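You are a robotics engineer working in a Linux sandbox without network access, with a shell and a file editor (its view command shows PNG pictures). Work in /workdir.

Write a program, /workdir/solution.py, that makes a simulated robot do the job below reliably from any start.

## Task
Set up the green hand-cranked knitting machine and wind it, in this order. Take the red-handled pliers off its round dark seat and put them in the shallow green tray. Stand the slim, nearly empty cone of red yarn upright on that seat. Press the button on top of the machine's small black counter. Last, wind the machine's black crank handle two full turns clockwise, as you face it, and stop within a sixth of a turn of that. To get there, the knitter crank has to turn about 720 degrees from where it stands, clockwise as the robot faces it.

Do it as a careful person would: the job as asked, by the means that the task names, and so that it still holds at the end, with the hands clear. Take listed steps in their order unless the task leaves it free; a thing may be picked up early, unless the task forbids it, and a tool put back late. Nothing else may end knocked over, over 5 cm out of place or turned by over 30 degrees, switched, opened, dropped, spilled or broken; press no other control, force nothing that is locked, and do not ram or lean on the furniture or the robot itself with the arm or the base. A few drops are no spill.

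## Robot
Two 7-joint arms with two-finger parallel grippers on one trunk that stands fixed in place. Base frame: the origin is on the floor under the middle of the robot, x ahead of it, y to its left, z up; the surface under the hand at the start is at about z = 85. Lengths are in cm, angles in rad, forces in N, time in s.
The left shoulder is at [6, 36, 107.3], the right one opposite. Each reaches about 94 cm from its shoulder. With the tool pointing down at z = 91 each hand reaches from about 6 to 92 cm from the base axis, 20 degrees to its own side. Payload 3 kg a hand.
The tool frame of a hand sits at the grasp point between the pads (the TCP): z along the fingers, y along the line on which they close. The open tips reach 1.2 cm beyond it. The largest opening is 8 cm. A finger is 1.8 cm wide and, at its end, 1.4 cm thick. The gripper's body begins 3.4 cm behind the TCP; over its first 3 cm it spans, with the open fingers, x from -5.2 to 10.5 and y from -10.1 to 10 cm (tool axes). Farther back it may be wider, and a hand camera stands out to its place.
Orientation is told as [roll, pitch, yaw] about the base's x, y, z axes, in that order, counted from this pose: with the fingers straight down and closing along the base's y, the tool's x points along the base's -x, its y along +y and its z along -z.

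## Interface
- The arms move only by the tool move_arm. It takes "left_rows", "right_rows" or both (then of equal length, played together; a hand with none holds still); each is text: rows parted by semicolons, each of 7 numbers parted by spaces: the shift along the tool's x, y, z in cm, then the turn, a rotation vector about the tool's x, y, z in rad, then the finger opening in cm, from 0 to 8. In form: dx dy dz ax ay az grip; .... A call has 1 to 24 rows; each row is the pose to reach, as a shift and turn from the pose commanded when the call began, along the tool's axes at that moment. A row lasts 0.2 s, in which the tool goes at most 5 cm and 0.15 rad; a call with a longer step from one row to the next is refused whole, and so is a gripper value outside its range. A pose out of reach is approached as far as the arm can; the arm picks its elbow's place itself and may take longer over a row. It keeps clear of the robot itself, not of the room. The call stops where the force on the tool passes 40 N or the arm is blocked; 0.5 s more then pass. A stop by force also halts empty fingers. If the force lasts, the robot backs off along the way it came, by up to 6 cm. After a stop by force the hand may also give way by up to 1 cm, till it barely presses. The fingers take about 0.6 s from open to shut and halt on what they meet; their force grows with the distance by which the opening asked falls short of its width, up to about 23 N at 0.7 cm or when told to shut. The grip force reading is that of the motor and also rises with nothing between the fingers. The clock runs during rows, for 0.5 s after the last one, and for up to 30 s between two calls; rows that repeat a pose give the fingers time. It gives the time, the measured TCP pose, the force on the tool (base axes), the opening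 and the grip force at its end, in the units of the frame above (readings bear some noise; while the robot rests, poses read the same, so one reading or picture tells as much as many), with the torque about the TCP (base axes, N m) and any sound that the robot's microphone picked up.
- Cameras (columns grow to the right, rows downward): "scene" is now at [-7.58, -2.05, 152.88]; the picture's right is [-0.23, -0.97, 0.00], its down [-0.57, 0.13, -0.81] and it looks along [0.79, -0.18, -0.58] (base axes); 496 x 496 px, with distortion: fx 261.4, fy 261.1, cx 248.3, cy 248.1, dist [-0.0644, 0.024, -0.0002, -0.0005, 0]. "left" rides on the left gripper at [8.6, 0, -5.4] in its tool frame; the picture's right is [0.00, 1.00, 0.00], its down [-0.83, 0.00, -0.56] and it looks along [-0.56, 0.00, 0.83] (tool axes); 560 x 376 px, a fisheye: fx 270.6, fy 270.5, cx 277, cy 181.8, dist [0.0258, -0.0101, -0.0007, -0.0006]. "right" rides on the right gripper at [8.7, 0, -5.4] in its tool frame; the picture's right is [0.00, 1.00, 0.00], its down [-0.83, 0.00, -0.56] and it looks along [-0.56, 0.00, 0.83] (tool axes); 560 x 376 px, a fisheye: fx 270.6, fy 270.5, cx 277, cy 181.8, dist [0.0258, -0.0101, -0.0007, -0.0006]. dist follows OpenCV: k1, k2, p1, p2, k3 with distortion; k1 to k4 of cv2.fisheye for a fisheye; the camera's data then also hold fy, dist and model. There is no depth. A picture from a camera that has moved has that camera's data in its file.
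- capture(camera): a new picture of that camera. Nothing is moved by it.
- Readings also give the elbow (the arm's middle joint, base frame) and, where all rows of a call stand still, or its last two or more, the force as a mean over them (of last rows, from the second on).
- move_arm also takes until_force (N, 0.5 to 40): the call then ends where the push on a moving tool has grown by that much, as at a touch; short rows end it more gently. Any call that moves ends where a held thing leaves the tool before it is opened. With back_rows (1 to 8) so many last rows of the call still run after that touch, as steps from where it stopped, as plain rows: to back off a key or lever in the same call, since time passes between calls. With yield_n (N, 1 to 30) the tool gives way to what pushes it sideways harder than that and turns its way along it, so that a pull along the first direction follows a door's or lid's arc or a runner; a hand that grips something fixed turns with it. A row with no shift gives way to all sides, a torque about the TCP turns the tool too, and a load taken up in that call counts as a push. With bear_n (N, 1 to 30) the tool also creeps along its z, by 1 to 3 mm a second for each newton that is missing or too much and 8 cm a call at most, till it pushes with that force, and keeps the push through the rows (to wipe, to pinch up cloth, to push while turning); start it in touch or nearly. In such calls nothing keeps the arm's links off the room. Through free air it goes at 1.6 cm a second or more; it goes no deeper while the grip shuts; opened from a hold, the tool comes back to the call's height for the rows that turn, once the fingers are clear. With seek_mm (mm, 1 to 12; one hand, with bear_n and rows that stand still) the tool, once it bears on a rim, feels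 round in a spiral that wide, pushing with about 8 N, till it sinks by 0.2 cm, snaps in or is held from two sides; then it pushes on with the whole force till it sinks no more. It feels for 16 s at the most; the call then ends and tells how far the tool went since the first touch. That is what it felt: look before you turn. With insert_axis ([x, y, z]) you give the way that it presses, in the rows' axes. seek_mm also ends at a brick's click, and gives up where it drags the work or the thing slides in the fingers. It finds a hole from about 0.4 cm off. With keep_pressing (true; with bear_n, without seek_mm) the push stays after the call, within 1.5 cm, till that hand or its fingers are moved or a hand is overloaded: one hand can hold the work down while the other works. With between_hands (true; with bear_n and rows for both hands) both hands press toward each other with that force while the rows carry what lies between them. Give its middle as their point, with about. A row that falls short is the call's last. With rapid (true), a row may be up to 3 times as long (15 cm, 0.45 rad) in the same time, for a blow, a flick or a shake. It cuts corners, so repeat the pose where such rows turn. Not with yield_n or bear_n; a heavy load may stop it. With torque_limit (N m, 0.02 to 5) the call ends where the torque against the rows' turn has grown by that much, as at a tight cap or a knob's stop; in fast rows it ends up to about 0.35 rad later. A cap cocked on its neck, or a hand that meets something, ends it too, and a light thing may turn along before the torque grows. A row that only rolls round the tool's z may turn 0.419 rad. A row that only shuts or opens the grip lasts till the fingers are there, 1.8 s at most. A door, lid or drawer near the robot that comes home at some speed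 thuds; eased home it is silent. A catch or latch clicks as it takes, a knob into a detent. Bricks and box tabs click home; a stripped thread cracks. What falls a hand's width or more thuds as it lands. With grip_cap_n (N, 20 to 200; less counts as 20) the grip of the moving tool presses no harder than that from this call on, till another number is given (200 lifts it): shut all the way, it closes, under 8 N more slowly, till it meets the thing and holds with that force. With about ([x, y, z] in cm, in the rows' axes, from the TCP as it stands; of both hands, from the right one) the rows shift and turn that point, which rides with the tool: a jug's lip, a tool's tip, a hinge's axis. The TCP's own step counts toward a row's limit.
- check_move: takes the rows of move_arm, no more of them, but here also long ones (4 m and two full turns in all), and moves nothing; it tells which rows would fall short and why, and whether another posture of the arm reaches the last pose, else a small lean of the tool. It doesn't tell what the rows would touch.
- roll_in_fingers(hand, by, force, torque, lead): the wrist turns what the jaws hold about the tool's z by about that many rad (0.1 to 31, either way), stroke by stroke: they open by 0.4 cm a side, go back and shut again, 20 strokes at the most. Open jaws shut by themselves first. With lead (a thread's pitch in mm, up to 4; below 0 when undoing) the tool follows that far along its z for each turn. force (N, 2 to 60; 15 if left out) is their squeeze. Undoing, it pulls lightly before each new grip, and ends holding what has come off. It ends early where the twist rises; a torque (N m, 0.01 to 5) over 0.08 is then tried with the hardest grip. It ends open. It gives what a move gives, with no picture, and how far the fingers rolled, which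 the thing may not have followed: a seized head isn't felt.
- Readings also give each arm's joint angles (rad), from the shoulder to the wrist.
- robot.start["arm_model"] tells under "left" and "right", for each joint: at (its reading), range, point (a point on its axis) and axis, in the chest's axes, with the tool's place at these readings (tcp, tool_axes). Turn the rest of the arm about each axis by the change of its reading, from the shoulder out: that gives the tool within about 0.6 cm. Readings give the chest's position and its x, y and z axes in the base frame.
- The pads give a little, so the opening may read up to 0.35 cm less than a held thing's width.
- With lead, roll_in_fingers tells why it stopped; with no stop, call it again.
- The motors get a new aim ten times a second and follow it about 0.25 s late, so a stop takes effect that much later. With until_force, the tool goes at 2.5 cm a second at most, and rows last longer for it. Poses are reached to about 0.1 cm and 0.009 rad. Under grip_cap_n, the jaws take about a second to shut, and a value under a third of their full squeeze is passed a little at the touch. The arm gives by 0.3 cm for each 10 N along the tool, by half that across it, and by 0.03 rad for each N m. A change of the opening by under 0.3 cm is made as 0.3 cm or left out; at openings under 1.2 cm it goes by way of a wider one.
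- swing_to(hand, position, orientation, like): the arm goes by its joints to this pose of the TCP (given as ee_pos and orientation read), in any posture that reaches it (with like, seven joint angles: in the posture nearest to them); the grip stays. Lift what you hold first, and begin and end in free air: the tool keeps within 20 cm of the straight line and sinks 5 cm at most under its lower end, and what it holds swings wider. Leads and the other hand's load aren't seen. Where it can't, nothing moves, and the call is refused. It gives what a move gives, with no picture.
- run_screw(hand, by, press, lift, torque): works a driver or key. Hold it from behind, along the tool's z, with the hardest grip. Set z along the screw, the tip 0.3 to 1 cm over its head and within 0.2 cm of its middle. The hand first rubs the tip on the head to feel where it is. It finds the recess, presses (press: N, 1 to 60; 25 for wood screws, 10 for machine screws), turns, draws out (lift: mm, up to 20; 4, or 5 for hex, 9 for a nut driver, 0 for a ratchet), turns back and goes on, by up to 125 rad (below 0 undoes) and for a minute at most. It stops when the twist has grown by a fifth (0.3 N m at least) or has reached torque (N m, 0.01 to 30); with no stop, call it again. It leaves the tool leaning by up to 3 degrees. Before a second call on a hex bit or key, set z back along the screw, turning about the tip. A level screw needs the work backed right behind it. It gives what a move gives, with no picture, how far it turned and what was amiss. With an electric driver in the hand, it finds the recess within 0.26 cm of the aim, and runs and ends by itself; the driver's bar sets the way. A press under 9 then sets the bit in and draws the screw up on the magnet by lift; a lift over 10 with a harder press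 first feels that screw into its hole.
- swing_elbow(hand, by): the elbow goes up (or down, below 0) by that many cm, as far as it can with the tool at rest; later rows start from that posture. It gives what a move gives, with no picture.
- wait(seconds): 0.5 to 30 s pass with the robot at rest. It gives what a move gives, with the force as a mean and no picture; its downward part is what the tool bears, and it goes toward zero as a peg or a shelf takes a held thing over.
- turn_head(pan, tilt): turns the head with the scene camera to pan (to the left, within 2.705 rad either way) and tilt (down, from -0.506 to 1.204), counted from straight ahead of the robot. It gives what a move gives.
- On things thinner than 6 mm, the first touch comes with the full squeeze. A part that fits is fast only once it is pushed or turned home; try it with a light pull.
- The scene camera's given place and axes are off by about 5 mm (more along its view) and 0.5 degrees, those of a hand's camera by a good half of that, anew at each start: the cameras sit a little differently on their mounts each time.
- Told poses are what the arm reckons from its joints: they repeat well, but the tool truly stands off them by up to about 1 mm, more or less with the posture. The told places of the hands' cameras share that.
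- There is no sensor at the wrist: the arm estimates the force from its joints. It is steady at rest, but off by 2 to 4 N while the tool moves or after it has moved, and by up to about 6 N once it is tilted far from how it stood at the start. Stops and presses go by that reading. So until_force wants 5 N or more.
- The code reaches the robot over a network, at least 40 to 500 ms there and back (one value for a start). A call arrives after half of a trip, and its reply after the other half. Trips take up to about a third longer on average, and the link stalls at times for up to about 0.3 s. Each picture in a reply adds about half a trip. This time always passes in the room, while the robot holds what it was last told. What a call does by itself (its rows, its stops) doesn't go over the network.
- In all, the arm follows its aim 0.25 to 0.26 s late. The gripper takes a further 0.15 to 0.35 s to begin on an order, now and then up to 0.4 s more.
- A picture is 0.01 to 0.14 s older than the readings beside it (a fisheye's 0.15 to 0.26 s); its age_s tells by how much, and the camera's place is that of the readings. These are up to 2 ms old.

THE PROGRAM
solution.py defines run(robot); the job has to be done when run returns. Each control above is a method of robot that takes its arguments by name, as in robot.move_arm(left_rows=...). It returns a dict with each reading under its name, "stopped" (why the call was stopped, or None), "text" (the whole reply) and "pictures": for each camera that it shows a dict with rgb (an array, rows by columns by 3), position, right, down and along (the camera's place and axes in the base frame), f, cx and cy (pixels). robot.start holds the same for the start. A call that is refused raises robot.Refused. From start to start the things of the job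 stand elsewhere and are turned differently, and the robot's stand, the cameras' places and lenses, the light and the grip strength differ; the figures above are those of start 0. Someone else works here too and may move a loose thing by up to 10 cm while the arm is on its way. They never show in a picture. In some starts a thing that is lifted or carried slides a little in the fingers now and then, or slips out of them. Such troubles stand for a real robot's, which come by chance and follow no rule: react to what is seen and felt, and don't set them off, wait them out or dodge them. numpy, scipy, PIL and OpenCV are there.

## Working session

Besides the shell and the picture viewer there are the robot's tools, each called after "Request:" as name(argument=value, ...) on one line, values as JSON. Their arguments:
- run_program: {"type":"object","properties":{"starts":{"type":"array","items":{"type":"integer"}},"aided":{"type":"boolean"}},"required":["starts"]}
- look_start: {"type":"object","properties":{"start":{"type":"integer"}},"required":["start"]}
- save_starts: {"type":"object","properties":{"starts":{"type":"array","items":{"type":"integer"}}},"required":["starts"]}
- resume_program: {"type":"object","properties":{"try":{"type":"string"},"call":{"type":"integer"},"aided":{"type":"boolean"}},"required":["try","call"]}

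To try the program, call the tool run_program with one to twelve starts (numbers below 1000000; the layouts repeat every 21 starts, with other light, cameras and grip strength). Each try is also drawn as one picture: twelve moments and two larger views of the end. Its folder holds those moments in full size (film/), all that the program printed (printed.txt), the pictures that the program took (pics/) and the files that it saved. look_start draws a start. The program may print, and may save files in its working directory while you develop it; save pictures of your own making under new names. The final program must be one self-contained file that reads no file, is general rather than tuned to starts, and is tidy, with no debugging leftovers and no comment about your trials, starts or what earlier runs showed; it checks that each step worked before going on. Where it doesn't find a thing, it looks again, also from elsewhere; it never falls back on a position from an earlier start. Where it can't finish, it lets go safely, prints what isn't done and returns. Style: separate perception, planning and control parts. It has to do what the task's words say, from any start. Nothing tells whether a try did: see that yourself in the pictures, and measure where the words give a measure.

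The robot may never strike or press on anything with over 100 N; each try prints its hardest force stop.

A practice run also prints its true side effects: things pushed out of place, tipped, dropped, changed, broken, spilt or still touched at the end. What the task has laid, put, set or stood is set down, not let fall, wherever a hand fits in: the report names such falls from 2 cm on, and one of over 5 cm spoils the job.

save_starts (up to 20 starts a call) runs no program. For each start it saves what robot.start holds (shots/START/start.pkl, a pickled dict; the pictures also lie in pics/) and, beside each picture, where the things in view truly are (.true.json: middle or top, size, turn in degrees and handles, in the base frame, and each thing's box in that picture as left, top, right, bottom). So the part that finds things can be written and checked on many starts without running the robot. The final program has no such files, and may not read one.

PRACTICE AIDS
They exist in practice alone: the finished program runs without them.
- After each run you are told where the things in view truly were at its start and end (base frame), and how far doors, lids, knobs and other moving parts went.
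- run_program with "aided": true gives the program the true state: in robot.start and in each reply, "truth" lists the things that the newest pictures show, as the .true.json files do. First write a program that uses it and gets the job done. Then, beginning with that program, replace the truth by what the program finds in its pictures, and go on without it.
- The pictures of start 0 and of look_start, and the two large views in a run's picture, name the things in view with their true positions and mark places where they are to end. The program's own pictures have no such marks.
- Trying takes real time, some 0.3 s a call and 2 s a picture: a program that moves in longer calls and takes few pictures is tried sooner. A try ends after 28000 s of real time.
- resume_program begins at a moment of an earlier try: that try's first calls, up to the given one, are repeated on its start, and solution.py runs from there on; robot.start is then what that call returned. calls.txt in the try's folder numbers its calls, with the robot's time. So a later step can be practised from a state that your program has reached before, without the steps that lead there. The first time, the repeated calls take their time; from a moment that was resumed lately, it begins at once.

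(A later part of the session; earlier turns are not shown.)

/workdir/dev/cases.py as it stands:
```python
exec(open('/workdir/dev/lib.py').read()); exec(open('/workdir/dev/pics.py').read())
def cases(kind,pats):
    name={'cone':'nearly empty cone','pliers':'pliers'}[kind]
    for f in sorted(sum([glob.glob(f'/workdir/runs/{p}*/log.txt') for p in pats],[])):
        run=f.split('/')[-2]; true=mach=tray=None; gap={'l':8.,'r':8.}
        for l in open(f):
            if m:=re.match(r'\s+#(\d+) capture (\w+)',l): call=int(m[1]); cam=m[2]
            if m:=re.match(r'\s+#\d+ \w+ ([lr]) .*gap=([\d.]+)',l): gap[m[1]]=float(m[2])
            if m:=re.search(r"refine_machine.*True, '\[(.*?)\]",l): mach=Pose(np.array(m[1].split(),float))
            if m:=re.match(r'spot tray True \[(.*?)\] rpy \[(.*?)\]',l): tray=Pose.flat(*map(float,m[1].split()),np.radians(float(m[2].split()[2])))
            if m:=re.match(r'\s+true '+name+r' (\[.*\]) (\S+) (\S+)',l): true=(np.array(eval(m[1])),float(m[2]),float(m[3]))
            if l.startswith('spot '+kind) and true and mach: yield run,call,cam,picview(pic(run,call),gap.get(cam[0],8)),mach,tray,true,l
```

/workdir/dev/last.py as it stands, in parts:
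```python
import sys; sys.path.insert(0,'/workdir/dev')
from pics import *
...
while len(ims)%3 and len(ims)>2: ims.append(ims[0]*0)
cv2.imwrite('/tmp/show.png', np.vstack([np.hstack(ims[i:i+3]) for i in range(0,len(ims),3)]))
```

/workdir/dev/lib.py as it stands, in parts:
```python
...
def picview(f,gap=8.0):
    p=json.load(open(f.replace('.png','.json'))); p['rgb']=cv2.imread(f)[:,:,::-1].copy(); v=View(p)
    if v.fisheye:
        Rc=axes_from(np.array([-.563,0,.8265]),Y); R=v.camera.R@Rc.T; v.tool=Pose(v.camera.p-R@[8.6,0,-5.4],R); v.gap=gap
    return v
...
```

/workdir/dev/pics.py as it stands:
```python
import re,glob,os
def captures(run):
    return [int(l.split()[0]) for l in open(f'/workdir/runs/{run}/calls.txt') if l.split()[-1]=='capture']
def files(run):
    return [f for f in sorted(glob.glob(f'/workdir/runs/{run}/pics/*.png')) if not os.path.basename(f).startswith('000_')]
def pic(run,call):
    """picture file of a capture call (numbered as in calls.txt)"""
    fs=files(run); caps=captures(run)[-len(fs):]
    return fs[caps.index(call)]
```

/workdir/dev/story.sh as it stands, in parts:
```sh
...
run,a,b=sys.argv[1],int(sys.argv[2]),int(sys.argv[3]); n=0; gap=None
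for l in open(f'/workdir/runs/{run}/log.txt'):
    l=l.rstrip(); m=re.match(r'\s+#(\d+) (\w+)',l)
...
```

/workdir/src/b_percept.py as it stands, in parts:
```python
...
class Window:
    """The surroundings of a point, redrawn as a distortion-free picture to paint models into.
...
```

Request:
run_program(starts=[8,20,16,6,13,1], aided=true)

```text
start 8: the program ran to its end; ended at 535 s after 319 calls; force stops 0; side effects: none; picture: runs/033_start8/film.png
truly, at the start (base frame, cm): pliers middle [78.7, -20.3, 87.9], turned -79.0 degrees; passed sample tray top [43.7, 0.2, 85.4], turned -52.0 degrees; nearly empty cone middle [50.3, -23.1, 93.7], turned -64.0 degrees; knitter supply seat top [81.0, -20.0, 87.1], turned -90.0 degrees; knitter zero button middle [69.0, -33.5, 91.6], slid to -0.0 (shut 0.0, open 0.4); knitter crank middle [62.8, -47.0, 99.0], turned to 0.0 degrees (shut 0.0, open 360.0); wax ring middle [39.0, -32.8, 85.8], turned 90.0 degrees; passed sample tray middle [43.7, 0.2, 86.7], turned -52.0 degrees
truly, at the end (base frame, cm): pliers middle [41.5, -4.2, 86.2], turned -65.0 degrees; passed sample tray top [42.6, -2.5, 85.4], turned -43.0 degrees; nearly empty cone middle [50.3, -23.1, 93.7], turned -64.0 degrees; knitter supply seat top [81.0, -20.0, 87.1], turned -90.0 degrees; knitter zero button middle [69.0, -33.5, 91.6], slid to -0.0 (shut 0.0, open 0.4); knitter crank middle [62.8, -47.0, 99.0], turned to 0.0 degrees (shut 0.0, open 360.0); yarn cone middle [44.0, 72.0, 93.7], turned -99.0 degrees
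truly, parts that move: knitter zero button slides from 0 (shut) to 4 (open) mm: -0 at the start, -0 to -0 on the way, -0 at the end; knitter crank turns from 0 (shut) to 360 (open) degrees: 0 at the start, 0 to 0 on the way, 0 at the end; hand winder platter turns from 0 (shut) to 360 (open) degrees: 0 at the start, 0 to 0 on the way, 0 at the end; hand winder crank turns from 0 (shut) to 360 (open) degrees: 0 at the start, 0 to 0 on the way, 0 at the end; guides drawer slides from 0 (shut) to 360 (open) mm: 0 at the start, 0 to 0 on the way, 0 at the end; knitter cam ring turns from 0 (shut) to 360 (open) degrees: 0 at the start, 0 to 0 on the way, 0 at the end
@n52 at [-6. -1.  3.] t15 tray 0.1/0 | @ok C-3~12 t1 tray 0.4/1 | @n98 at [-7. -3.  3.] t15 tray 0.1/0 | grasp right pliers  -> False | @ok C-0~4 C-3~12 t1 tray 0.0/0 | @n165 at [-6. -9.  3.] t66 tray 0.5/1 | grasp left pliers  -> False | @ok S7 S6 C-2~2 t1 tray 1.0/2 | @n240 at [-5. -5.  3.] t34 tray 0.3/1 | grasp right pliers  -> False | grasp right pliers  -> False | @ok S6 C0~4 S7 C0~4 t1 tray 2.3/12 |

start 20: the program ran to its end; ended at 831 s after 407 calls; force stops 0; side effects: work wax was pushed out of place; picture: runs/033_start20/film.png
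truly, at the start (base frame, cm): pliers middle [85.1, 1.8, 87.9], turned -99.0 degrees; passed sample tray top [59.7, 15.2, 85.4], turned -4.0 degrees; nearly empty cone middle [66.4, -13.9, 93.7], turned -36.0 degrees; knitter supply seat top [86.0, 0.0, 87.1], turned -90.0 degrees; knitter zero button middle [74.0, -13.5, 91.6], slid to -0.0 (shut 0.0, open 0.4); knitter crank middle [67.8, -27.0, 99.0], turned to 0.0 degrees (shut 0.0, open 360.0); knitter cam ring middle [87.0, -27.2, 110.3], turned to 0.0 degrees (shut 0.0, open 360.0); passed sample tray middle [59.7, 15.2, 86.7], turned -4.0 degrees; wax ring middle [44.0, -13.5, 85.8], turned 90.0 degrees
truly, at the end (base frame, cm): pliers middle [59.7, 12.8, 86.2], turned 48.0 degrees; passed sample tray top [58.5, 12.5, 85.4], turned 21.0 degrees; nearly empty cone middle [66.4, -13.9, 93.7], turned -36.0 degrees; knitter supply seat top [86.0, 0.0, 87.1], turned -90.0 degrees; knitter zero button middle [74.0, -13.5, 91.6], slid to -0.0 (shut 0.0, open 0.4); knitter crank middle [67.8, -27.0, 99.0], turned to 0.0 degrees (shut 0.0, open 360.0)
truly, parts that move: knitter zero button slides from 0 (shut) to 4 (open) mm: -0 at the start, -0 to -0 on the way, -0 at the end; knitter crank turns from 0 (shut) to 360 (open) degrees: 0 at the start, 0 to 0 on the way, 0 at the end; knitter cam ring turns from 0 (shut) to 360 (open) degrees: 0 at the start, 0 to 0 on the way, 0 at the end; guides drawer slides from 0 (shut) to 360 (open) mm: 0 at the start, 0 to 0 on the way, 0 at the end; hand winder platter turns from 0 (shut) to 360 (open) degrees: 0 at the start, 0 to 0 on the way, 0 at the end; hand winder crank turns from 0 (shut) to 360 (open) degrees: 0 at the start, 0 to 0 on the way, 0 at the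 end
#40 LOST | carry left pliers  -> False | @n83 at [-8.  4.  4.] t27 tray 0.2/0 | @ok C0~4 C0~4 C0~4 C0~4 C0~4 C0~4 S7 C0 S-0~6 S6 C0 t5 tray 4.1/23 | grasp left pliers  -> False | @n332 at [-7.  3.  3.] t15 tray 0.9/0 | @ok C-3~12 t1 tray 0.2/0 | @n376 at [-5. 12.  3.] t15 tray 0.5/3 | @ok C0~4 t1 tray 0.8/1 |

start 16: the program ran to its end; ended at 477 s after 283 calls; force stops 0; side effects: work wax was pushed out of place; passed tray was pushed out of place; picture: runs/033_start16/film.png
truly, at the start (base frame, cm): pliers middle [86.8, -4.9, 87.9], turned 90.0 degrees; passed sample tray top [53.7, 26.3, 85.4], turned 96.0 degrees; nearly empty cone middle [56.7, -13.9, 93.7], turned 72.0 degrees; knitter supply seat top [86.0, -5.0, 87.1], turned -90.0 degrees; knitter zero button middle [74.0, -18.5, 91.6], slid to -0.0 (shut 0.0, open 0.4); knitter crank middle [67.8, -32.0, 99.0], turned to 0.0 degrees (shut 0.0, open 360.0); knitter cam ring middle [87.0, -32.1, 110.3], turned to 0.0 degrees (shut 0.0, open 360.0); wax ring middle [44.0, -6.4, 85.8], turned 90.0 degrees; passed sample tray middle [53.7, 26.3, 86.7], turned 96.0 degrees
truly, at the end (base frame, cm): pliers middle [60.9, 3.6, 88.1], turned -12.0 degrees; passed sample tray top [55.6, -1.7, 85.4], turned 170.0 degrees; nearly empty cone middle [56.9, -15.9, 93.7], turned 60.0 degrees; knitter supply seat top [86.0, -5.0, 87.1], turned -90.0 degrees; knitter zero button middle [74.0, -18.5, 91.6], slid to -0.0 (shut 0.0, open 0.4); knitter crank middle [67.8, -32.0, 99.0], turned to 0.0 degrees (shut 0.0, open 360.0)
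truly, parts that move: knitter zero button slides from 0 (shut) to 4 (open) mm: -0 at the start, -0 to -0 on the way, -0 at the end; knitter crank turns from 0 (shut) to 360 (open) degrees: 0 at the start, 0 to 0 on the way, 0 at the end; knitter cam ring turns from 0 (shut) to 360 (open) degrees: 0 at the start, 0 to 0 on the way, 0 at the end; hand winder crank turns from 0 (shut) to 360 (open) degrees: 0 at the start, 0 to 0 on the way, 0 at the end; guides drawer slides from 0 (shut) to 360 (open) mm: 0 at the start, 0 to 0 on the way, 0 at the end; hand winder platter turns from 0 (shut) to 360 (open) degrees: 0 at the start, 0 to 0 on the way, 0 at the end
#22 LOST | @n67 at [-5. -5.  3.] t26 tray 0.2/0 | grasp left pliers  -> False | grasp left pliers  -> False | grasp left pliers  -> False | grasp left pliers  -> False | grasp left pliers  -> False | grasp left pliers  -> False | #242 LOST | carry left pliers  -> False | grasp left pliers  -> False | @FAIL C0~4 S7 S7 S6 C-3~12 S7 C0~4 S6 C0~4 C0~4 C0~4 S6 the pliers could not be put in place |

start 6: the program ran to its end; ended at 759 s after 406 calls; force stops 0; side effects: work wax was pushed out of place; passed tray was pushed out of place; picture: runs/033_start6/film.png
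truly, at the start (base frame, cm): pliers middle [79.7, -1.1, 87.9], turned 105.0 degrees; passed sample tray top [46.3, 16.1, 85.4], turned 88.0 degrees; nearly empty cone middle [60.8, -6.8, 93.7], turned 94.0 degrees; knitter supply seat top [81.0, 0.0, 87.1], turned -90.0 degrees; knitter zero button middle [69.0, -13.5, 91.6], slid to -0.0 (shut 0.0, open 0.4); knitter crank middle [62.8, -27.0, 99.0], turned to 0.0 degrees (shut 0.0, open 360.0); knitter cam ring middle [82.0, -27.2, 110.3], turned to 0.0 degrees (shut 0.0, open 360.0); passed sample tray middle [46.3, 16.1, 86.7], turned 88.0 degrees; wax ring middle [39.0, -24.8, 85.8], turned 90.0 degrees
truly, at the end (base frame, cm): pliers middle [41.6, -15.9, 87.2], turned 91.0 degrees; passed sample tray top [40.0, -16.7, 86.7], turned 119.0 degrees; nearly empty cone middle [60.8, -6.8, 93.7], turned 94.0 degrees; knitter supply seat top [81.0, 0.0, 87.1], turned -90.0 degrees; knitter zero button middle [69.0, -13.5, 91.6], slid to -0.0 (shut 0.0, open 0.4); knitter crank middle [62.8, -27.0, 99.0], turned to 0.0 degrees (shut 0.0, open 360.0); hand winder crank middle [56.7, 50.5, 90.2], turned to 0.0 degrees (shut 0.0, open 360.0); hand winder platter middle [68.0, 50.5, 98.7], turned to 0.0 degrees (shut 0.0, open 360.0)
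truly, parts that move: knitter zero button slides from 0 (shut) to 4 (open) mm: -0 at the start, -0 to -0 on the way, -0 at the end; knitter crank turns from 0 (shut) to 360 (open) degrees: 0 at the start, 0 to 0 on the way, 0 at the end; knitter cam ring turns from 0 (shut) to 360 (open) degrees: 0 at the start, 0 to 0 on the way, 0 at the end; hand winder crank turns from 0 (shut) to 360 (open) degrees: 0 at the start, 0 to 0 on the way, 0 at the end; hand winder platter turns from 0 (shut) to 360 (open) degrees: 0 at the start, 0 to 0 on the way, 0 at the end; guides drawer slides from 0 (shut) to 360 (open) mm: 0 at the start, 0 to 0 on the way, 0 at the end
@n51 at [ 1. -5.  3.] t45 tray 0.1/0 | @ok S6 t1 tray 11.5/3 | #92 LOST | @n96 at [ 0. -4.  1.] t1 tray 0.1/1 | @ok  t1 tray 0.0/0 | @n119 at [ 2. -7.  4.] t2 tray 0.2/1 | @ok S7 C0 t1 tray 0.1/0 | @n196 at [-7. -5.  3.] t16 tray 0.2/0 | grasp right pliers  -> False | grasp right pliers  -> False | grasp right pliers  -> False | rise right 10.280000000000001  | rise right 8.010000000000005  | rise right 13.569999999999993  | rise right 13.540000000000006  | rise right 13.530000000000001  | rise right 13.480000000000004  | rise right 13.5  | carry right pliers  -> False | @ok S6 S6 C0~4 S7 C0 C-2~2 C-4~2 S-6 C0 t11 tray 35.2/26 |

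start 13: the program ran to its end; ended at 960 s after 449 calls; force stops 0; side effects: pliers tipped; passed tray was pushed out of place; picture: runs/033_start13/film.png
truly, at the start (base frame, cm): pliers middle [80.7, 11.8, 87.9], turned -88.0 degrees; passed sample tray top [44.5, 34.2, 85.4], turned 66.0 degrees; nearly empty cone middle [48.4, -9.0, 93.7], turned -117.0 degrees; knitter supply seat top [81.0, 10.0, 87.1], turned -90.0 degrees; knitter zero button middle [69.0, -3.5, 91.6], slid to -0.0 (shut 0.0, open 0.4); knitter crank middle [62.8, -17.0, 99.0], turned to 0.0 degrees (shut 0.0, open 360.0); passed sample tray middle [44.5, 34.2, 86.7], turned 66.0 degrees; knitter cam ring middle [82.0, -17.1, 110.3], turned to 0.0 degrees (shut 0.0, open 360.0); wax ring middle [39.0, -15.1, 85.8], turned 90.0 degrees; hand winder platter middle [68.0, 60.5, 98.7], turned to 0.0 degrees (shut 0.0, open 360.0)
truly, at the end (base frame, cm): pliers middle [64.0, 9.9, 86.5], turned -93.0 degrees; passed sample tray top [52.9, 12.0, 85.4], turned 79.0 degrees; nearly empty cone middle [48.4, -9.0, 93.7], turned -117.0 degrees; knitter supply seat top [81.0, 10.0, 87.1], turned -90.0 degrees; knitter zero button middle [69.0, -3.5, 91.6], slid to -0.0 (shut 0.0, open 0.4); knitter crank middle [62.8, -17.0, 99.0], turned to 0.0 degrees (shut 0.0, open 360.0); hand winder crank middle [56.7, 60.5, 90.2], turned to 0.0 degrees (shut 0.0, open 360.0)
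truly, parts that move: knitter zero button slides from 0 (shut) to 4 (open) mm: -0 at the start, -0 to -0 on the way, -0 at the end; knitter crank turns from 0 (shut) to 360 (open) degrees: 0 at the start, 0 to 0 on the way, 0 at the end; knitter cam ring turns from 0 (shut) to 360 (open) degrees: 0 at the start, 0 to 0 on the way, 0 at the end; hand winder platter turns from 0 (shut) to 360 (open) degrees: 0 at the start, 0 to 0 on the way, 0 at the end; hand winder crank turns from 0 (shut) to 360 (open) degrees: 0 at the start, 0 to 0 on the way, 0 at the end; guides drawer slides from 0 (shut) to 360 (open) mm: 0 at the start, 0 to 0 on the way, 0 at the end
@n51 at [-2. -5.  3.] t44 tray 0.2/0 | grasp left pliers  -> False | grasp left pliers  -> False | rise left 10.469999999999999  | @ok S6 S6 S7 C0 t1 tray 4.4/27 | @n139 at [-0. -5.  3.] t31 tray 0.2/0 | grasp left pliers  -> False | grasp left pliers  -> False | grasp right pliers  -> False | grasp left pliers  -> False | #299 LOST | @ok C0~4 S7 C0~4 S6 S7 S6 C0~4 S6 S6 S7 S7 C0 t179 tray 24.0/38 | @n352 at [-3.  8.  5.] t154 tray 0.3/0 | @ok C0~4 t179 tray 0.1/1 | @n394 at [ 0. 11.  2.] t137 tray 0.5/1 | @FAIL  the pliers could not be put in place |

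start 1: the program ran to its end; ended at 758 s after 387 calls; force stops 0; side effects: passed tray was pushed out of place; picture: runs/033_start1/film.png
truly, at the start (base frame, cm): pliers middle [92.3, 9.8, 87.9], turned -138.0 degrees; passed sample tray top [71.8, 32.0, 85.4], turned -88.0 degrees; nearly empty cone middle [58.5, -5.0, 93.7], turned -87.0 degrees; knitter supply seat top [91.0, 10.0, 87.1], turned -90.0 degrees; knitter zero button middle [79.0, -3.5, 91.6], slid to -0.0 (shut 0.0, open 0.4); knitter crank middle [72.8, -17.0, 99.0], turned to 0.0 degrees (shut 0.0, open 360.0); knitter cam ring middle [92.0, -17.2, 110.3], turned to 0.0 degrees (shut 0.0, open 360.0); wax ring middle [49.0, 3.2, 85.8], turned 90.0 degrees; passed sample tray middle [71.8, 32.0, 86.7], turned -88.0 degrees
truly, at the end (base frame, cm): pliers middle [55.4, 36.6, 86.2], turned -10.0 degrees; passed sample tray top [54.6, 38.0, 85.4], turned -164.0 degrees; nearly empty cone middle [58.5, -5.0, 93.7], turned -87.0 degrees; knitter supply seat top [91.0, 10.0, 87.1], turned -90.0 degrees; knitter zero button middle [79.0, -3.5, 91.6], slid to -0.0 (shut 0.0, open 0.4); knitter crank middle [72.8, -17.0, 99.0], turned to 0.0 degrees (shut 0.0, open 360.0)
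truly, parts that move: knitter zero button slides from 0 (shut) to 4 (open) mm: -0 at the start, -0 to -0 on the way, -0 at the end; knitter crank turns from 0 (shut) to 360 (open) degrees: 0 at the start, 0 to 0 on the way, 0 at the end; knitter cam ring turns from 0 (shut) to 360 (open) degrees: 0 at the start, 0 to 0 on the way, 0 at the end; guides drawer slides from 0 (shut) to 360 (open) mm: 0 at the start, 0 to 0 on the way, 0 at the end; hand winder platter turns from 0 (shut) to 360 (open) degrees: 0 at the start, 0 to 0 on the way, 0 at the end; hand winder crank turns from 0 (shut) to 360 (open) degrees: 0 at the start, 0 to 0 on the way, 0 at the end
@n67 at [-12.  -3.   4.] t21 tray 0.1/1 | @ok S-4~6 C0 t1 tray 0.1/0 | @n127 at [-10.  -8.   4.] t40 tray 0.1/1 | grasp left pliers  -> False | rise left 10.36  | @ok S7 S6 C0 C1 t1 tray 14.1/60 | @n241 at [ 4. -5.  4.] t2 tray 0.1/0 | rise left 10.450000000000003  | @ok S6 C0 t1 tray 3.0/13 | @n309 at [ 6. -6.  4.] t26 tray 0.1/0 | carry left pliers  -> False | grasp left pliers  -> False | @ok C-0~4 S7 S6 C0 t1 tray 0.9/3 |
```

```bash
cd /workdir && for s in 6 16 13 1 20 8; do echo "== $s"; grep -E '^(@|go|grasp.*False|carry.*False)' runs/033_start$s/log.txt | sed 's/rpy//; s/  */ /g; s/\.0,/,/g; s/ ([0-9.]*s)//' | cut -c1-135; done
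```

```text
== 6
go C0 ([79.7, -1.1, 87.9], 105, 1) [78.84 -1.32 87.9 ] [ 0. 0. 106.] ([46.3, 16.1, 86.7], 88, 0)
@n51 at [ 1. -5. 3.] t45 tray 0.1/0
go S6 ([51.4, 16.7, 87.9], 92, 45) [51.22 16.7 86.38] [-56. 6. 90.] ([46.3, 16, 86.7], 88, 0)
@ok S6 t1 tray 11.5/3
@n96 at [ 0. -4. 1.] t1 tray 0.1/1
@ok t1 tray 0.0/0
@n119 at [ 2. -7. 4.] t2 tray 0.2/1
go S7 ([64.9, 16.8, 89.3], 129, 2) [64.4 16.32 89.2 ] [ 4. -1. 129.] ([57.7, 14, 86.7], 93, 0)
go C0 ([39.6, 9.4, 85.8], 89, 1) [38.93 9.73 85.8 ] [ 0. 0. 89.] ([57.7, 14, 86.7], 93, 0)
@ok S7 C0 t1 tray 0.1/0
@n196 at [-7. -5. 3.] t16 tray 0.2/0
go S6 ([62.9, 7.7, 88.3], 83, 16) [62.43 7.7 86.91] [-13. 10. 84.] ([57.9, 13.9, 86.7], 93, 0)
go S6 ([41.7, 4.7, 88.4], 96, 17) [41.2 4.48 87.44] [-14. 14. 96.] ([35.4, 9.9, 86.7], 109, 0)
go C0~4 ([43, -14.7, 88.5], 47, 18) [ 42.36 -14.25 88.9 ] [-5. 21. 48.] ([43, -6, 86.7], 58, 0)
go S7 ([46.1, -15.7, 87.7], 56, 32) [ 45.26 -15.5 87.53] [25. -1. 52.] ([44.3, -4.2, 86.7], 42, 0)
go C0 ([51.1, -37.4, 85.8], 95, 1) [ 50.25 -37.93 85.8 ] [ 0. 0. 95.] ([40.2, -31.4, 87.8], 87, 6)
grasp right pliers -> False
go C-2~2 ([51.1, -37.4, 85.8], 95, 1) [ 50.02 -37.76 85.8 ] [ 0. 0. 95.] ([40.1, -31.4, 87.8], 87, 6)
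grasp right pliers -> False
go C-4~2 ([51.1, -37.4, 85.8], 95, 1) [ 50.03 -37.7 85.8 ] [ 0. 0. 95.] ([40.1, -31.4, 87.8], 87, 6)
grasp right pliers -> False
go S-6 ([51.1, -37.4, 85.8], 95, 1) [ 50.03 -37.7 85.8 ] [ 0. 0. 95.] ([40.1, -31.4, 87.8], 87, 6)
go C0 ([52.7, -44.2, 85.8], 93, 1) [ 51.6 -44.5 85.8] [ 0. 0. 93.] ([40.1, -31.4, 87.8], 87, 6)
carry right pliers -> False
@ok S6 S6 C0~4 S7 C0 C-2~2 C-4~2 S-6 C0 t11 tray 35.2/26
== 16
go S5 ([86.8, -4.9, 87.9], 90, 1) [86.14 -5.18 87.9 ] [ 0. 0. 90.] ([53.7, 26.3, 86.7], 96, 0)
go C0 ([84.5, -0.2, 87.9], 137, 1) [83.97 -0.29 87.9 ] [ 0. 0. 137.] ([53.7, 26.3, 86.7], 96, 0)
@n67 at [-5. -5. 3.] t26 tray 0.2/0
go C0~4 ([59.3, 22.2, 88.4], -43, 26) [59.84 23. 87.87] [ 19. -11. -43.] ([53.9, 26.3, 86.7], 96, 0)
go S7 ([58, 22.3, 88.1], -46, 33) [58.69 22.97 87.53] [ 16. -2. -47.] ([52.3, 22.8, 86.7], 117, 0)
grasp left pliers -> False
go S7 ([58, 22.3, 88.1], -46, 33) [58.47 23.24 87.87] [ 36. -8. -46.] ([52.3, 22.8, 86.7], 117, 0)
go S6 ([59.2, 2, 88.2], -9, 49) [59.61 2.92 87.74] [50. -1. -7.] ([54.1, -2.3, 86.7], 163, 0)
grasp left pliers -> False
go C-3~12 ([59.2, 2, 88.2], -9, 49) [59.26 2.79 88.5 ] [65. -9. -6.] ([54.1, -2.3, 86.7], 163, 0)
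grasp left pliers -> False
go S7 ([59.3, 1.7, 88.2], -7, 45) [59.6 2.49 87.41] [41. -1. -6.] ([54.2, -2.4, 86.7], 163, 0)
grasp left pliers -> False
go C0~4 ([59.3, 1.7, 88.2], -7, 45) [59.48 2.58 87.78] [43. -3. -5.] ([54.2, -2.4, 86.7], 163, 0)
grasp left pliers -> False
go S6 ([59.3, 1.7, 88.2], -7, 45) [59.68 2.77 88.54] [43. -3. -4.] ([54.2, -2.4, 86.7], 163, 0)
grasp left pliers -> False
go C0~4 ([59.3, 1.7, 88.2], -7, 45) [59.39 2.66 89.16] [46. -7. -5.] ([54.2, -2.4, 86.7], 163, 0)
go C0~4 ([59.6, 2.7, 88.3], -8, 18) [59.6 3.91 88.05] [ -6. -18. -9.] ([55.6, -3.6, 86.7], 177, 0)
carry left pliers -> False
go C0~4 ([60.6, 2.1, 88.1], -11, 28) [60.78 3.23 88.06] [ 1. -6. -13.] ([55.9, -3.2, 86.7], 174, 0)
go S6 ([60.9, 3.6, 88.1], -12, 30) [61.16 4.6 87.89] [ 27. -6. -12.] ([55.6, -1.7, 86.7], 170, 0)
grasp left pliers -> False
@FAIL C0~4 S7 S7 S6 C-3~12 S7 C0~4 S6 C0~4 C0~4 C0~4 S6 the pliers could not be put in place
== 13
go C0 ([80.7, 11.8, 87.9], -88, 1) [81.33 11.71 87.9 ] [ 0. 0. -88.] ([44.5, 34.2, 86.7], 66, 0)
@n51 at [-2. -5. 3.] t44 tray 0.2/0
go S6 ([47.6, 30.1, 88.1], -115, 44) [48.4 29.98 87.7 ] [ 48. -4. -114.] ([44.3, 34.2, 86.7], 66, 0)
grasp left pliers -> False
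go S6 ([47.6, 30.1, 88.1], -115, 44) [48.4 30.58 87.7 ] [ 48. -4. -114.] ([44.3, 34.2, 86.7], 66, 0)
grasp left pliers -> False
go S7 ([47.6, 30.1, 88.1], -115, 44) [48.24 30.06 88.46] [ 33. -7. -115.] ([44.3, 34.2, 86.7], 66, 0)
go C0 ([67.9, 30.5, 85.8], -173, 1) [67.87 29.89 85.8 ] [ 0. 0. -174.] ([48.6, 35, 86.7], 39, 0)
@ok S6 S6 S7 C0 t1 tray 4.4/27
@n139 at [-0. -5. 3.] t31 tray 0.2/0
go C0~4 ([51, 31.4, 88.0], -122, 31) [51.57 30.99 88.18] [ 27. -8. -122.] ([48.4, 35.1, 86.7], 39, 0)
go S7 ([51.7, 30.8, 87.7], -125, 45) [52.34 30.45 87.21] [ 52. 5. -121.] ([46.3, 33.7, 86.7], 60, 0)
grasp left pliers -> False
go C0~4 ([51.7, 30.8, 87.7], -125, 45) [52.54 30.62 86.82] [ 52. 3. -121.] ([46.3, 33.7, 86.7], 60, 0)
go S6 ([52.6, 30.4, 87.7], -122, 45) [53.29 30.01 86.75] [ 40. 4. -120.] ([47.1, 33, 86.7], 62, 0)
grasp left pliers -> False
go S7 ([52.6, 30.4, 87.7], -122, 45) [53.23 30.27 87.79] [ 53. -4. -120.] ([47.1, 33, 86.7], 62, 0)
go S6 ([54.6, 9.2, 87.7], -100, 45) [55.28 9.15 88.18] [ 47. 5. -96.] ([48.4, 9.7, 86.7], 85, 0)
grasp right pliers -> False
go C0~4 ([54.6, 9.2, 87.7], -100, 45) [55.3 9.25 88.18] [ 47. 5. -96.] ([48.4, 9.7, 86.7], 85, 0)
go S6 ([55.4, 9.2, 87.7], -104, 45) [56.13 9.19 88.22] [ 46. 1. -101.] ([49.3, 10.1, 86.7], 81, 0)
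grasp left pliers -> False
go S6 ([55.4, 9.2, 87.7], -104, 45) [56.33 9.56 88.22] [ 46. 1. -101.] ([49.3, 10.1, 86.7], 81, 0)
go S7 ([49.4, 8.9, 87.7], -135, 45) [50.03 8.61 87.91] [ 48. -5. -133.] ([44.8, 13, 86.7], 49, 0)
go S7 ([53.2, 11.3, 88.2], -83, 24) [54.83 11.57 88.12] [ 25. -9. -92.] ([49, 12.6, 86.7], 57, 0)
go C0 ([55.3, 12, 86.2], -73, 179) [54.21 11.82 86.2 ] [ 0. 0. -71.] ([52.9, 11.6, 86.7], 77, 0)
@ok C0~4 S7 C0~4 S6 S7 S6 C0~4 S6 S6 S7 S7 C0 t179 tray 24.0/38
@n352 at [-3. 8. 5.] t154 tray 0.3/0
go C0~4 ([61.4, 12.8, 89.7], -37, 154) [61.03 12.34 89.88] [ 10. -25. -37.] ([53.4, 11.7, 86.7], 77, 0)
@ok C0~4 t179 tray 0.1/1
@n394 at [ 0. 11. 2.] t137 tray 0.5/1
@FAIL the pliers could not be put in place
== 1
go S5 ([92.3, 9.8, 87.9], -138, 1) [92.95 9.25 87.9 ] [ 0. 0. -138.] ([71.8, 32, 86.7], -88, 0)
go C1 ([89.1, 13.8, 87.9], -162, 1) [89.43 13.16 87.9 ] [ 0. 0. -161.] ([71.8, 32, 86.7], -88, 0)
@n67 at [-12. -3. 4.] t21 tray 0.1/1
go S-4~6 ([74.9, 19.7, 88.5], -111, 21) [75.76 19.28 88.19] [ -16. 22. -112.] ([71.7, 32.1, 86.7], -89, 0)
go C0 ([56.7, 12, 85.8], -74, 1) [57.57 12.13 85.8 ] [ 0. 0. -74.] ([71.7, 32.1, 86.7], -89, 0)
@ok S-4~6 C0 t1 tray 0.1/0
@n127 at [-10. -8. 4.] t40 tray 0.1/1
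go S7 ([79.3, 22.3, 88.9], -98, 40) [80.03 22.05 87.92] [-40. -1. -99.] ([71.5, 32.2, 86.7], -88, 0)
go S6 ([56.4, 1.7, 86.0], 30, 13) [55.6 3.3 87. ] [15. 4. 25.] ([57.9, 36, 86.7], -148, 0)
go C0 ([63.3, 11.8, 85.8], 46, 1) [62.76 12.4 85.8 ] [ 0. 0. 47.] ([57.9, 36, 86.7], -148, 0)
grasp left pliers -> False
go C1 ([69.2, 6.9, 85.8], 61, 1) [67.66 7.97 85.8 ] [ 0. 0. 48.] ([57.9, 36, 86.7], -148, 0)
@ok S7 S6 C0 C1 t1 tray 14.1/60
@n241 at [ 4. -5. 4.] t2 tray 0.1/0
go S6 ([64, 33.9, 89.1], 67, 2) [63.39 34.16 89.06] [-1. 3. 66.] ([57.9, 35.9, 86.7], -148, 0)
go C0 ([62.2, 11.7, 85.8], 53, 1) [61.62 12.24 85.8 ] [ 0. 0. 53.] ([55.5, 37.8, 86.7], -161, 0)
@ok S6 C0 t1 tray 3.0/13
@n309 at [ 6. -6. 4.] t26 tray 0.1/0
go C-0~4 ([63.1, 34.4, 89.0], 2, 26) [63.41 35.21 87.4 ] [ -5. -12. 2.] ([55.5, 37.8, 86.7], -161, 0)
carry left pliers -> False
go S7 ([62.4, 34.5, 89.0], -5, 32) [62.99 35.08 87.99] [-30. -4. -6.] ([55.1, 38.6, 86.7], -161, 0)
grasp left pliers -> False
go S6 ([62.4, 34.5, 89.0], -5, 32) [62.57 35.09 88.18] [-32. -12. -5.] ([55.1, 38.6, 86.7], -161, 0)
go C0 ([60.1, 15.9, 85.8], -41, 1) [60.67 16.35 85.8 ] [ 0. 0. -40.] ([54.6, 38, 86.7], -164, 0)
@ok C-0~4 S7 S6 C0 t1 tray 0.9/3
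== 20
go S4 ([85.1, 1.8, 87.9], -99, 1) [85.91 1.9 87.9 ] [ 0. 0. -99.] ([59.7, 15.2, 86.7], -4, 0)
go C0 ([80.2, 3.5, 87.9], -58, 3) [81.01 4.09 87.9 ] [ 0. 0. -58.] ([59.7, 15.2, 86.7], -4, 0)
carry left pliers -> False
go C0 ([72.1, 7.7, 88.8], -49, 10) [73.71 7.1 87.3 ] [ 0. 0. -51.] ([59.6, 15.4, 86.7], -3, 0)
@n83 at [-8. 4. 4.] t27 tray 0.2/0
go C0~4 ([66.7, 10.9, 88.5], -74, 27) [67.04 11.01 89.08] [ 10. -13. -74.] ([59.3, 15.3, 86.7], -4, 0)
go C0~4 ([65.9, 11, 88.3], -71, 30) [66.35 11.08 88.86] [ 26. -10. -71.] ([58.3, 15.1, 86.7], -6, 0)
go C0~4 ([66.1, 11.1, 88.1], -70, 50) [66.59 10.94 88.49] [ 52. -5. -68.] ([56.6, 10.5, 86.7], 20, 0)
go C0~4 ([66.4, 11.3, 88.0], -73, 30) [67.13 11.18 88.03] [ 26. -9. -73.] ([56.7, 10.4, 86.7], 22, 0)
go C0~4 ([67.9, 11.8, 88.0], -72, 35) [68.47 11.69 88.09] [ 36. -9. -71.] ([58.2, 10.8, 86.7], 22, 0)
go C0~4 ([68.3, 11.8, 88.0], -72, 35) [68.86 11.83 88.13] [ 31. -10. -72.] ([58.6, 10.8, 86.7], 23, 0)
go S7 ([68.8, 12, 88.0], -72, 35) [69.33 12.01 88.17] [ 31. -9. -72.] ([59.1, 11.3, 86.7], 21, 0)
go C0 ([46.6, -3.3, 85.8], -32, 1) [47.28 -2.68 85.8 ] [ 0. 0. -32.] ([59.4, 10.9, 87.5], 19, 4)
go S-0~6 ([60.4, 9.6, 87.0], -9, 5) [60.6 10.4 86.86] [ -1. -6. -10.] ([59.4, 10.9, 87.5], 19, 4)
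go S6 ([52.8, -10.2, 86.1], 30, 14) [52.2 -9.61 86.71] [16. 7. 30.] ([59.5, 11.2, 87.5], 19, 4)
go C0 ([51.8, -20.1, 85.8], 70, 1) [ 51.41 -19.88 85.8 ] [ 0. 0. 70.] ([59.5, 11.2, 87.5], 19, 4)
@ok C0~4 C0~4 C0~4 C0~4 C0~4 C0~4 S7 C0 S-0~6 S6 C0 t5 tray 4.1/23
grasp left pliers -> False
@n332 at [-7. 3. 3.] t15 tray 0.9/0
go C-3~12 ([67, 10.8, 88.2], 25, 15) [66.76 11.29 88.18] [ -4. -18. 25.] ([59.3, 11.6, 86.7], 19, 0)
@ok C-3~12 t1 tray 0.2/0
@n376 at [-5. 12. 3.] t15 tray 0.5/3
go C0~4 ([67.9, 2.5, 87.7], 80, 15) [67.44 2.33 86.82] [ 1. -12. 79.] ([59.1, 11.9, 86.7], 22, 0)
@ok C0~4 t1 tray 0.8/1
== 8
go C0 ([78.7, -20.3, 87.9], -79, 1) [ 79.21 -20.3 87.9 ] [ 0. 0. -79.] ([43.7, 0.2, 86.7], -52, 0)
@n52 at [-6. -1. 3.] t15 tray 0.1/0
go C-3~12 ([48.3, -4, 88.1], -58, 15) [48.8 -3.49 87.59] [ 11. -12. -57.] ([43.6, 0.1, 86.7], -52, 0)
@ok C-3~12 t1 tray 0.4/1
@n98 at [-7. -3. 3.] t15 tray 0.1/0
go C-0~4 ([50.7, -3.4, 88.3], -41, 15) [51.6 -3.16 87.69] [ 4. -15. -42.] ([43.8, 0.3, 86.7], -53, 0)
grasp right pliers -> False
go C-3~12 ([50.7, -3.4, 88.3], -41, 15) [51.02 -2.66 87.94] [ -3. -16. -42.] ([43.8, 0.3, 86.7], -53, 0)
@ok C-0~4 C-3~12 t1 tray 0.0/0
@n165 at [-6. -9. 3.] t66 tray 0.5/1
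go S7 ([53.8, 0.5, 88.0], -49, 66) [54.21 0.56 87.18] [-69. 7. -52.] ([43.3, 0.1, 86.7], -54, 0)
grasp left pliers -> False
go S6 ([53.7, 0.4, 88.0], -49, 64) [53.75 0.63 87.88] [-67. 0. -53.] ([43.2, 0, 86.7], -54, 0)
go C-2~2 ([53.5, 12, 85.8], -40, 1) [54.2 12.32 85.8 ] [ 0. 0. -41.] ([42.5, -0.4, 86.7], -56, 0)
@ok S7 S6 C-2~2 t1 tray 1.0/2
@n240 at [-5. -5. 3.] t34 tray 0.3/1
go S6 ([49.9, -1.5, 88.2], -37, 34) [50.52 -1.02 88.71] [ 27. 1. -40.] ([42.6, -0.2, 86.7], -55, 0)
grasp right pliers -> False
go C0~4 ([49.9, -1.5, 88.2], -37, 34) [50.04 -0.73 88.66] [ 30. -11. -40.] ([42.6, -0.2, 86.7], -55, 0)
go S7 ([50.6, -0.9, 88.2], -38, 17) [50.82 -0.17 88.38] [ 19. -16. -39.] ([42.8, -3.1, 86.7], -38, 0)
grasp right pliers -> False
go C0~4 ([50.6, -0.9, 88.2], -38, 17) [51.01 -0.32 88.36] [ 1. -17. -40.] ([42.8, -3.1, 86.7], -38, 0)
@ok S6 C0~4 S7 C0~4 t1 tray 2.3/12
```

```bash
cd /workdir && cat > dev/crop.py <<'P'
"""crop.py RUN:CALL ... : the first two hand pictures after a call, cropped round the true pliers"""
exec(open('/workdir/dev/lib.py').read()); sys.path.insert(0,'/workdir/dev')
from pics import pic,captures
import re
ims=[]; per=int(sys.argv[1])
for a in sys.argv[2:]:
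    run,c=a.split(':'); c=int(c); tr={}; n=0; last=None; cam={}
    for l in open(f'/workdir/runs/{run}/log.txt'):
        m=re.match(r'\s+#(\d+) capture (\w+)',l)
        if m: n=int(m[1]); cam[n]=m[2]; tr[n]=last
        m=re.match(r'\s+true pliers (\[.*?\])',l)
        if m: last=tr[n]=np.array(eval(m[1]))
    got=0
    for k in captures(run):
        if k>c and cam.get(k) in('left','right') and got<per:
            v=picview(pic(run,k)); w=Window(v,tr[k],12,size=330); im=w.rgb[:,:,::-1].copy()
            cv2.putText(im,f'{run[9:]}:{k}',(3,16),0,.55,(0,255,255),2); ims.append(im); got+=1
while len(ims)%4: ims.append(ims[0]*0)
cv2.imwrite('/tmp/show.png',np.vstack([np.hstack(ims[i:i+4]) for i in range(0,len(ims),4)]))
P
python dev/crop.py 2 033_start6:51 033_start6:196 033_start13:51 033_start13:139 033_start16:67 033_start1:127 033_start20:83 033_start13:394
```

```text
(no output)
```

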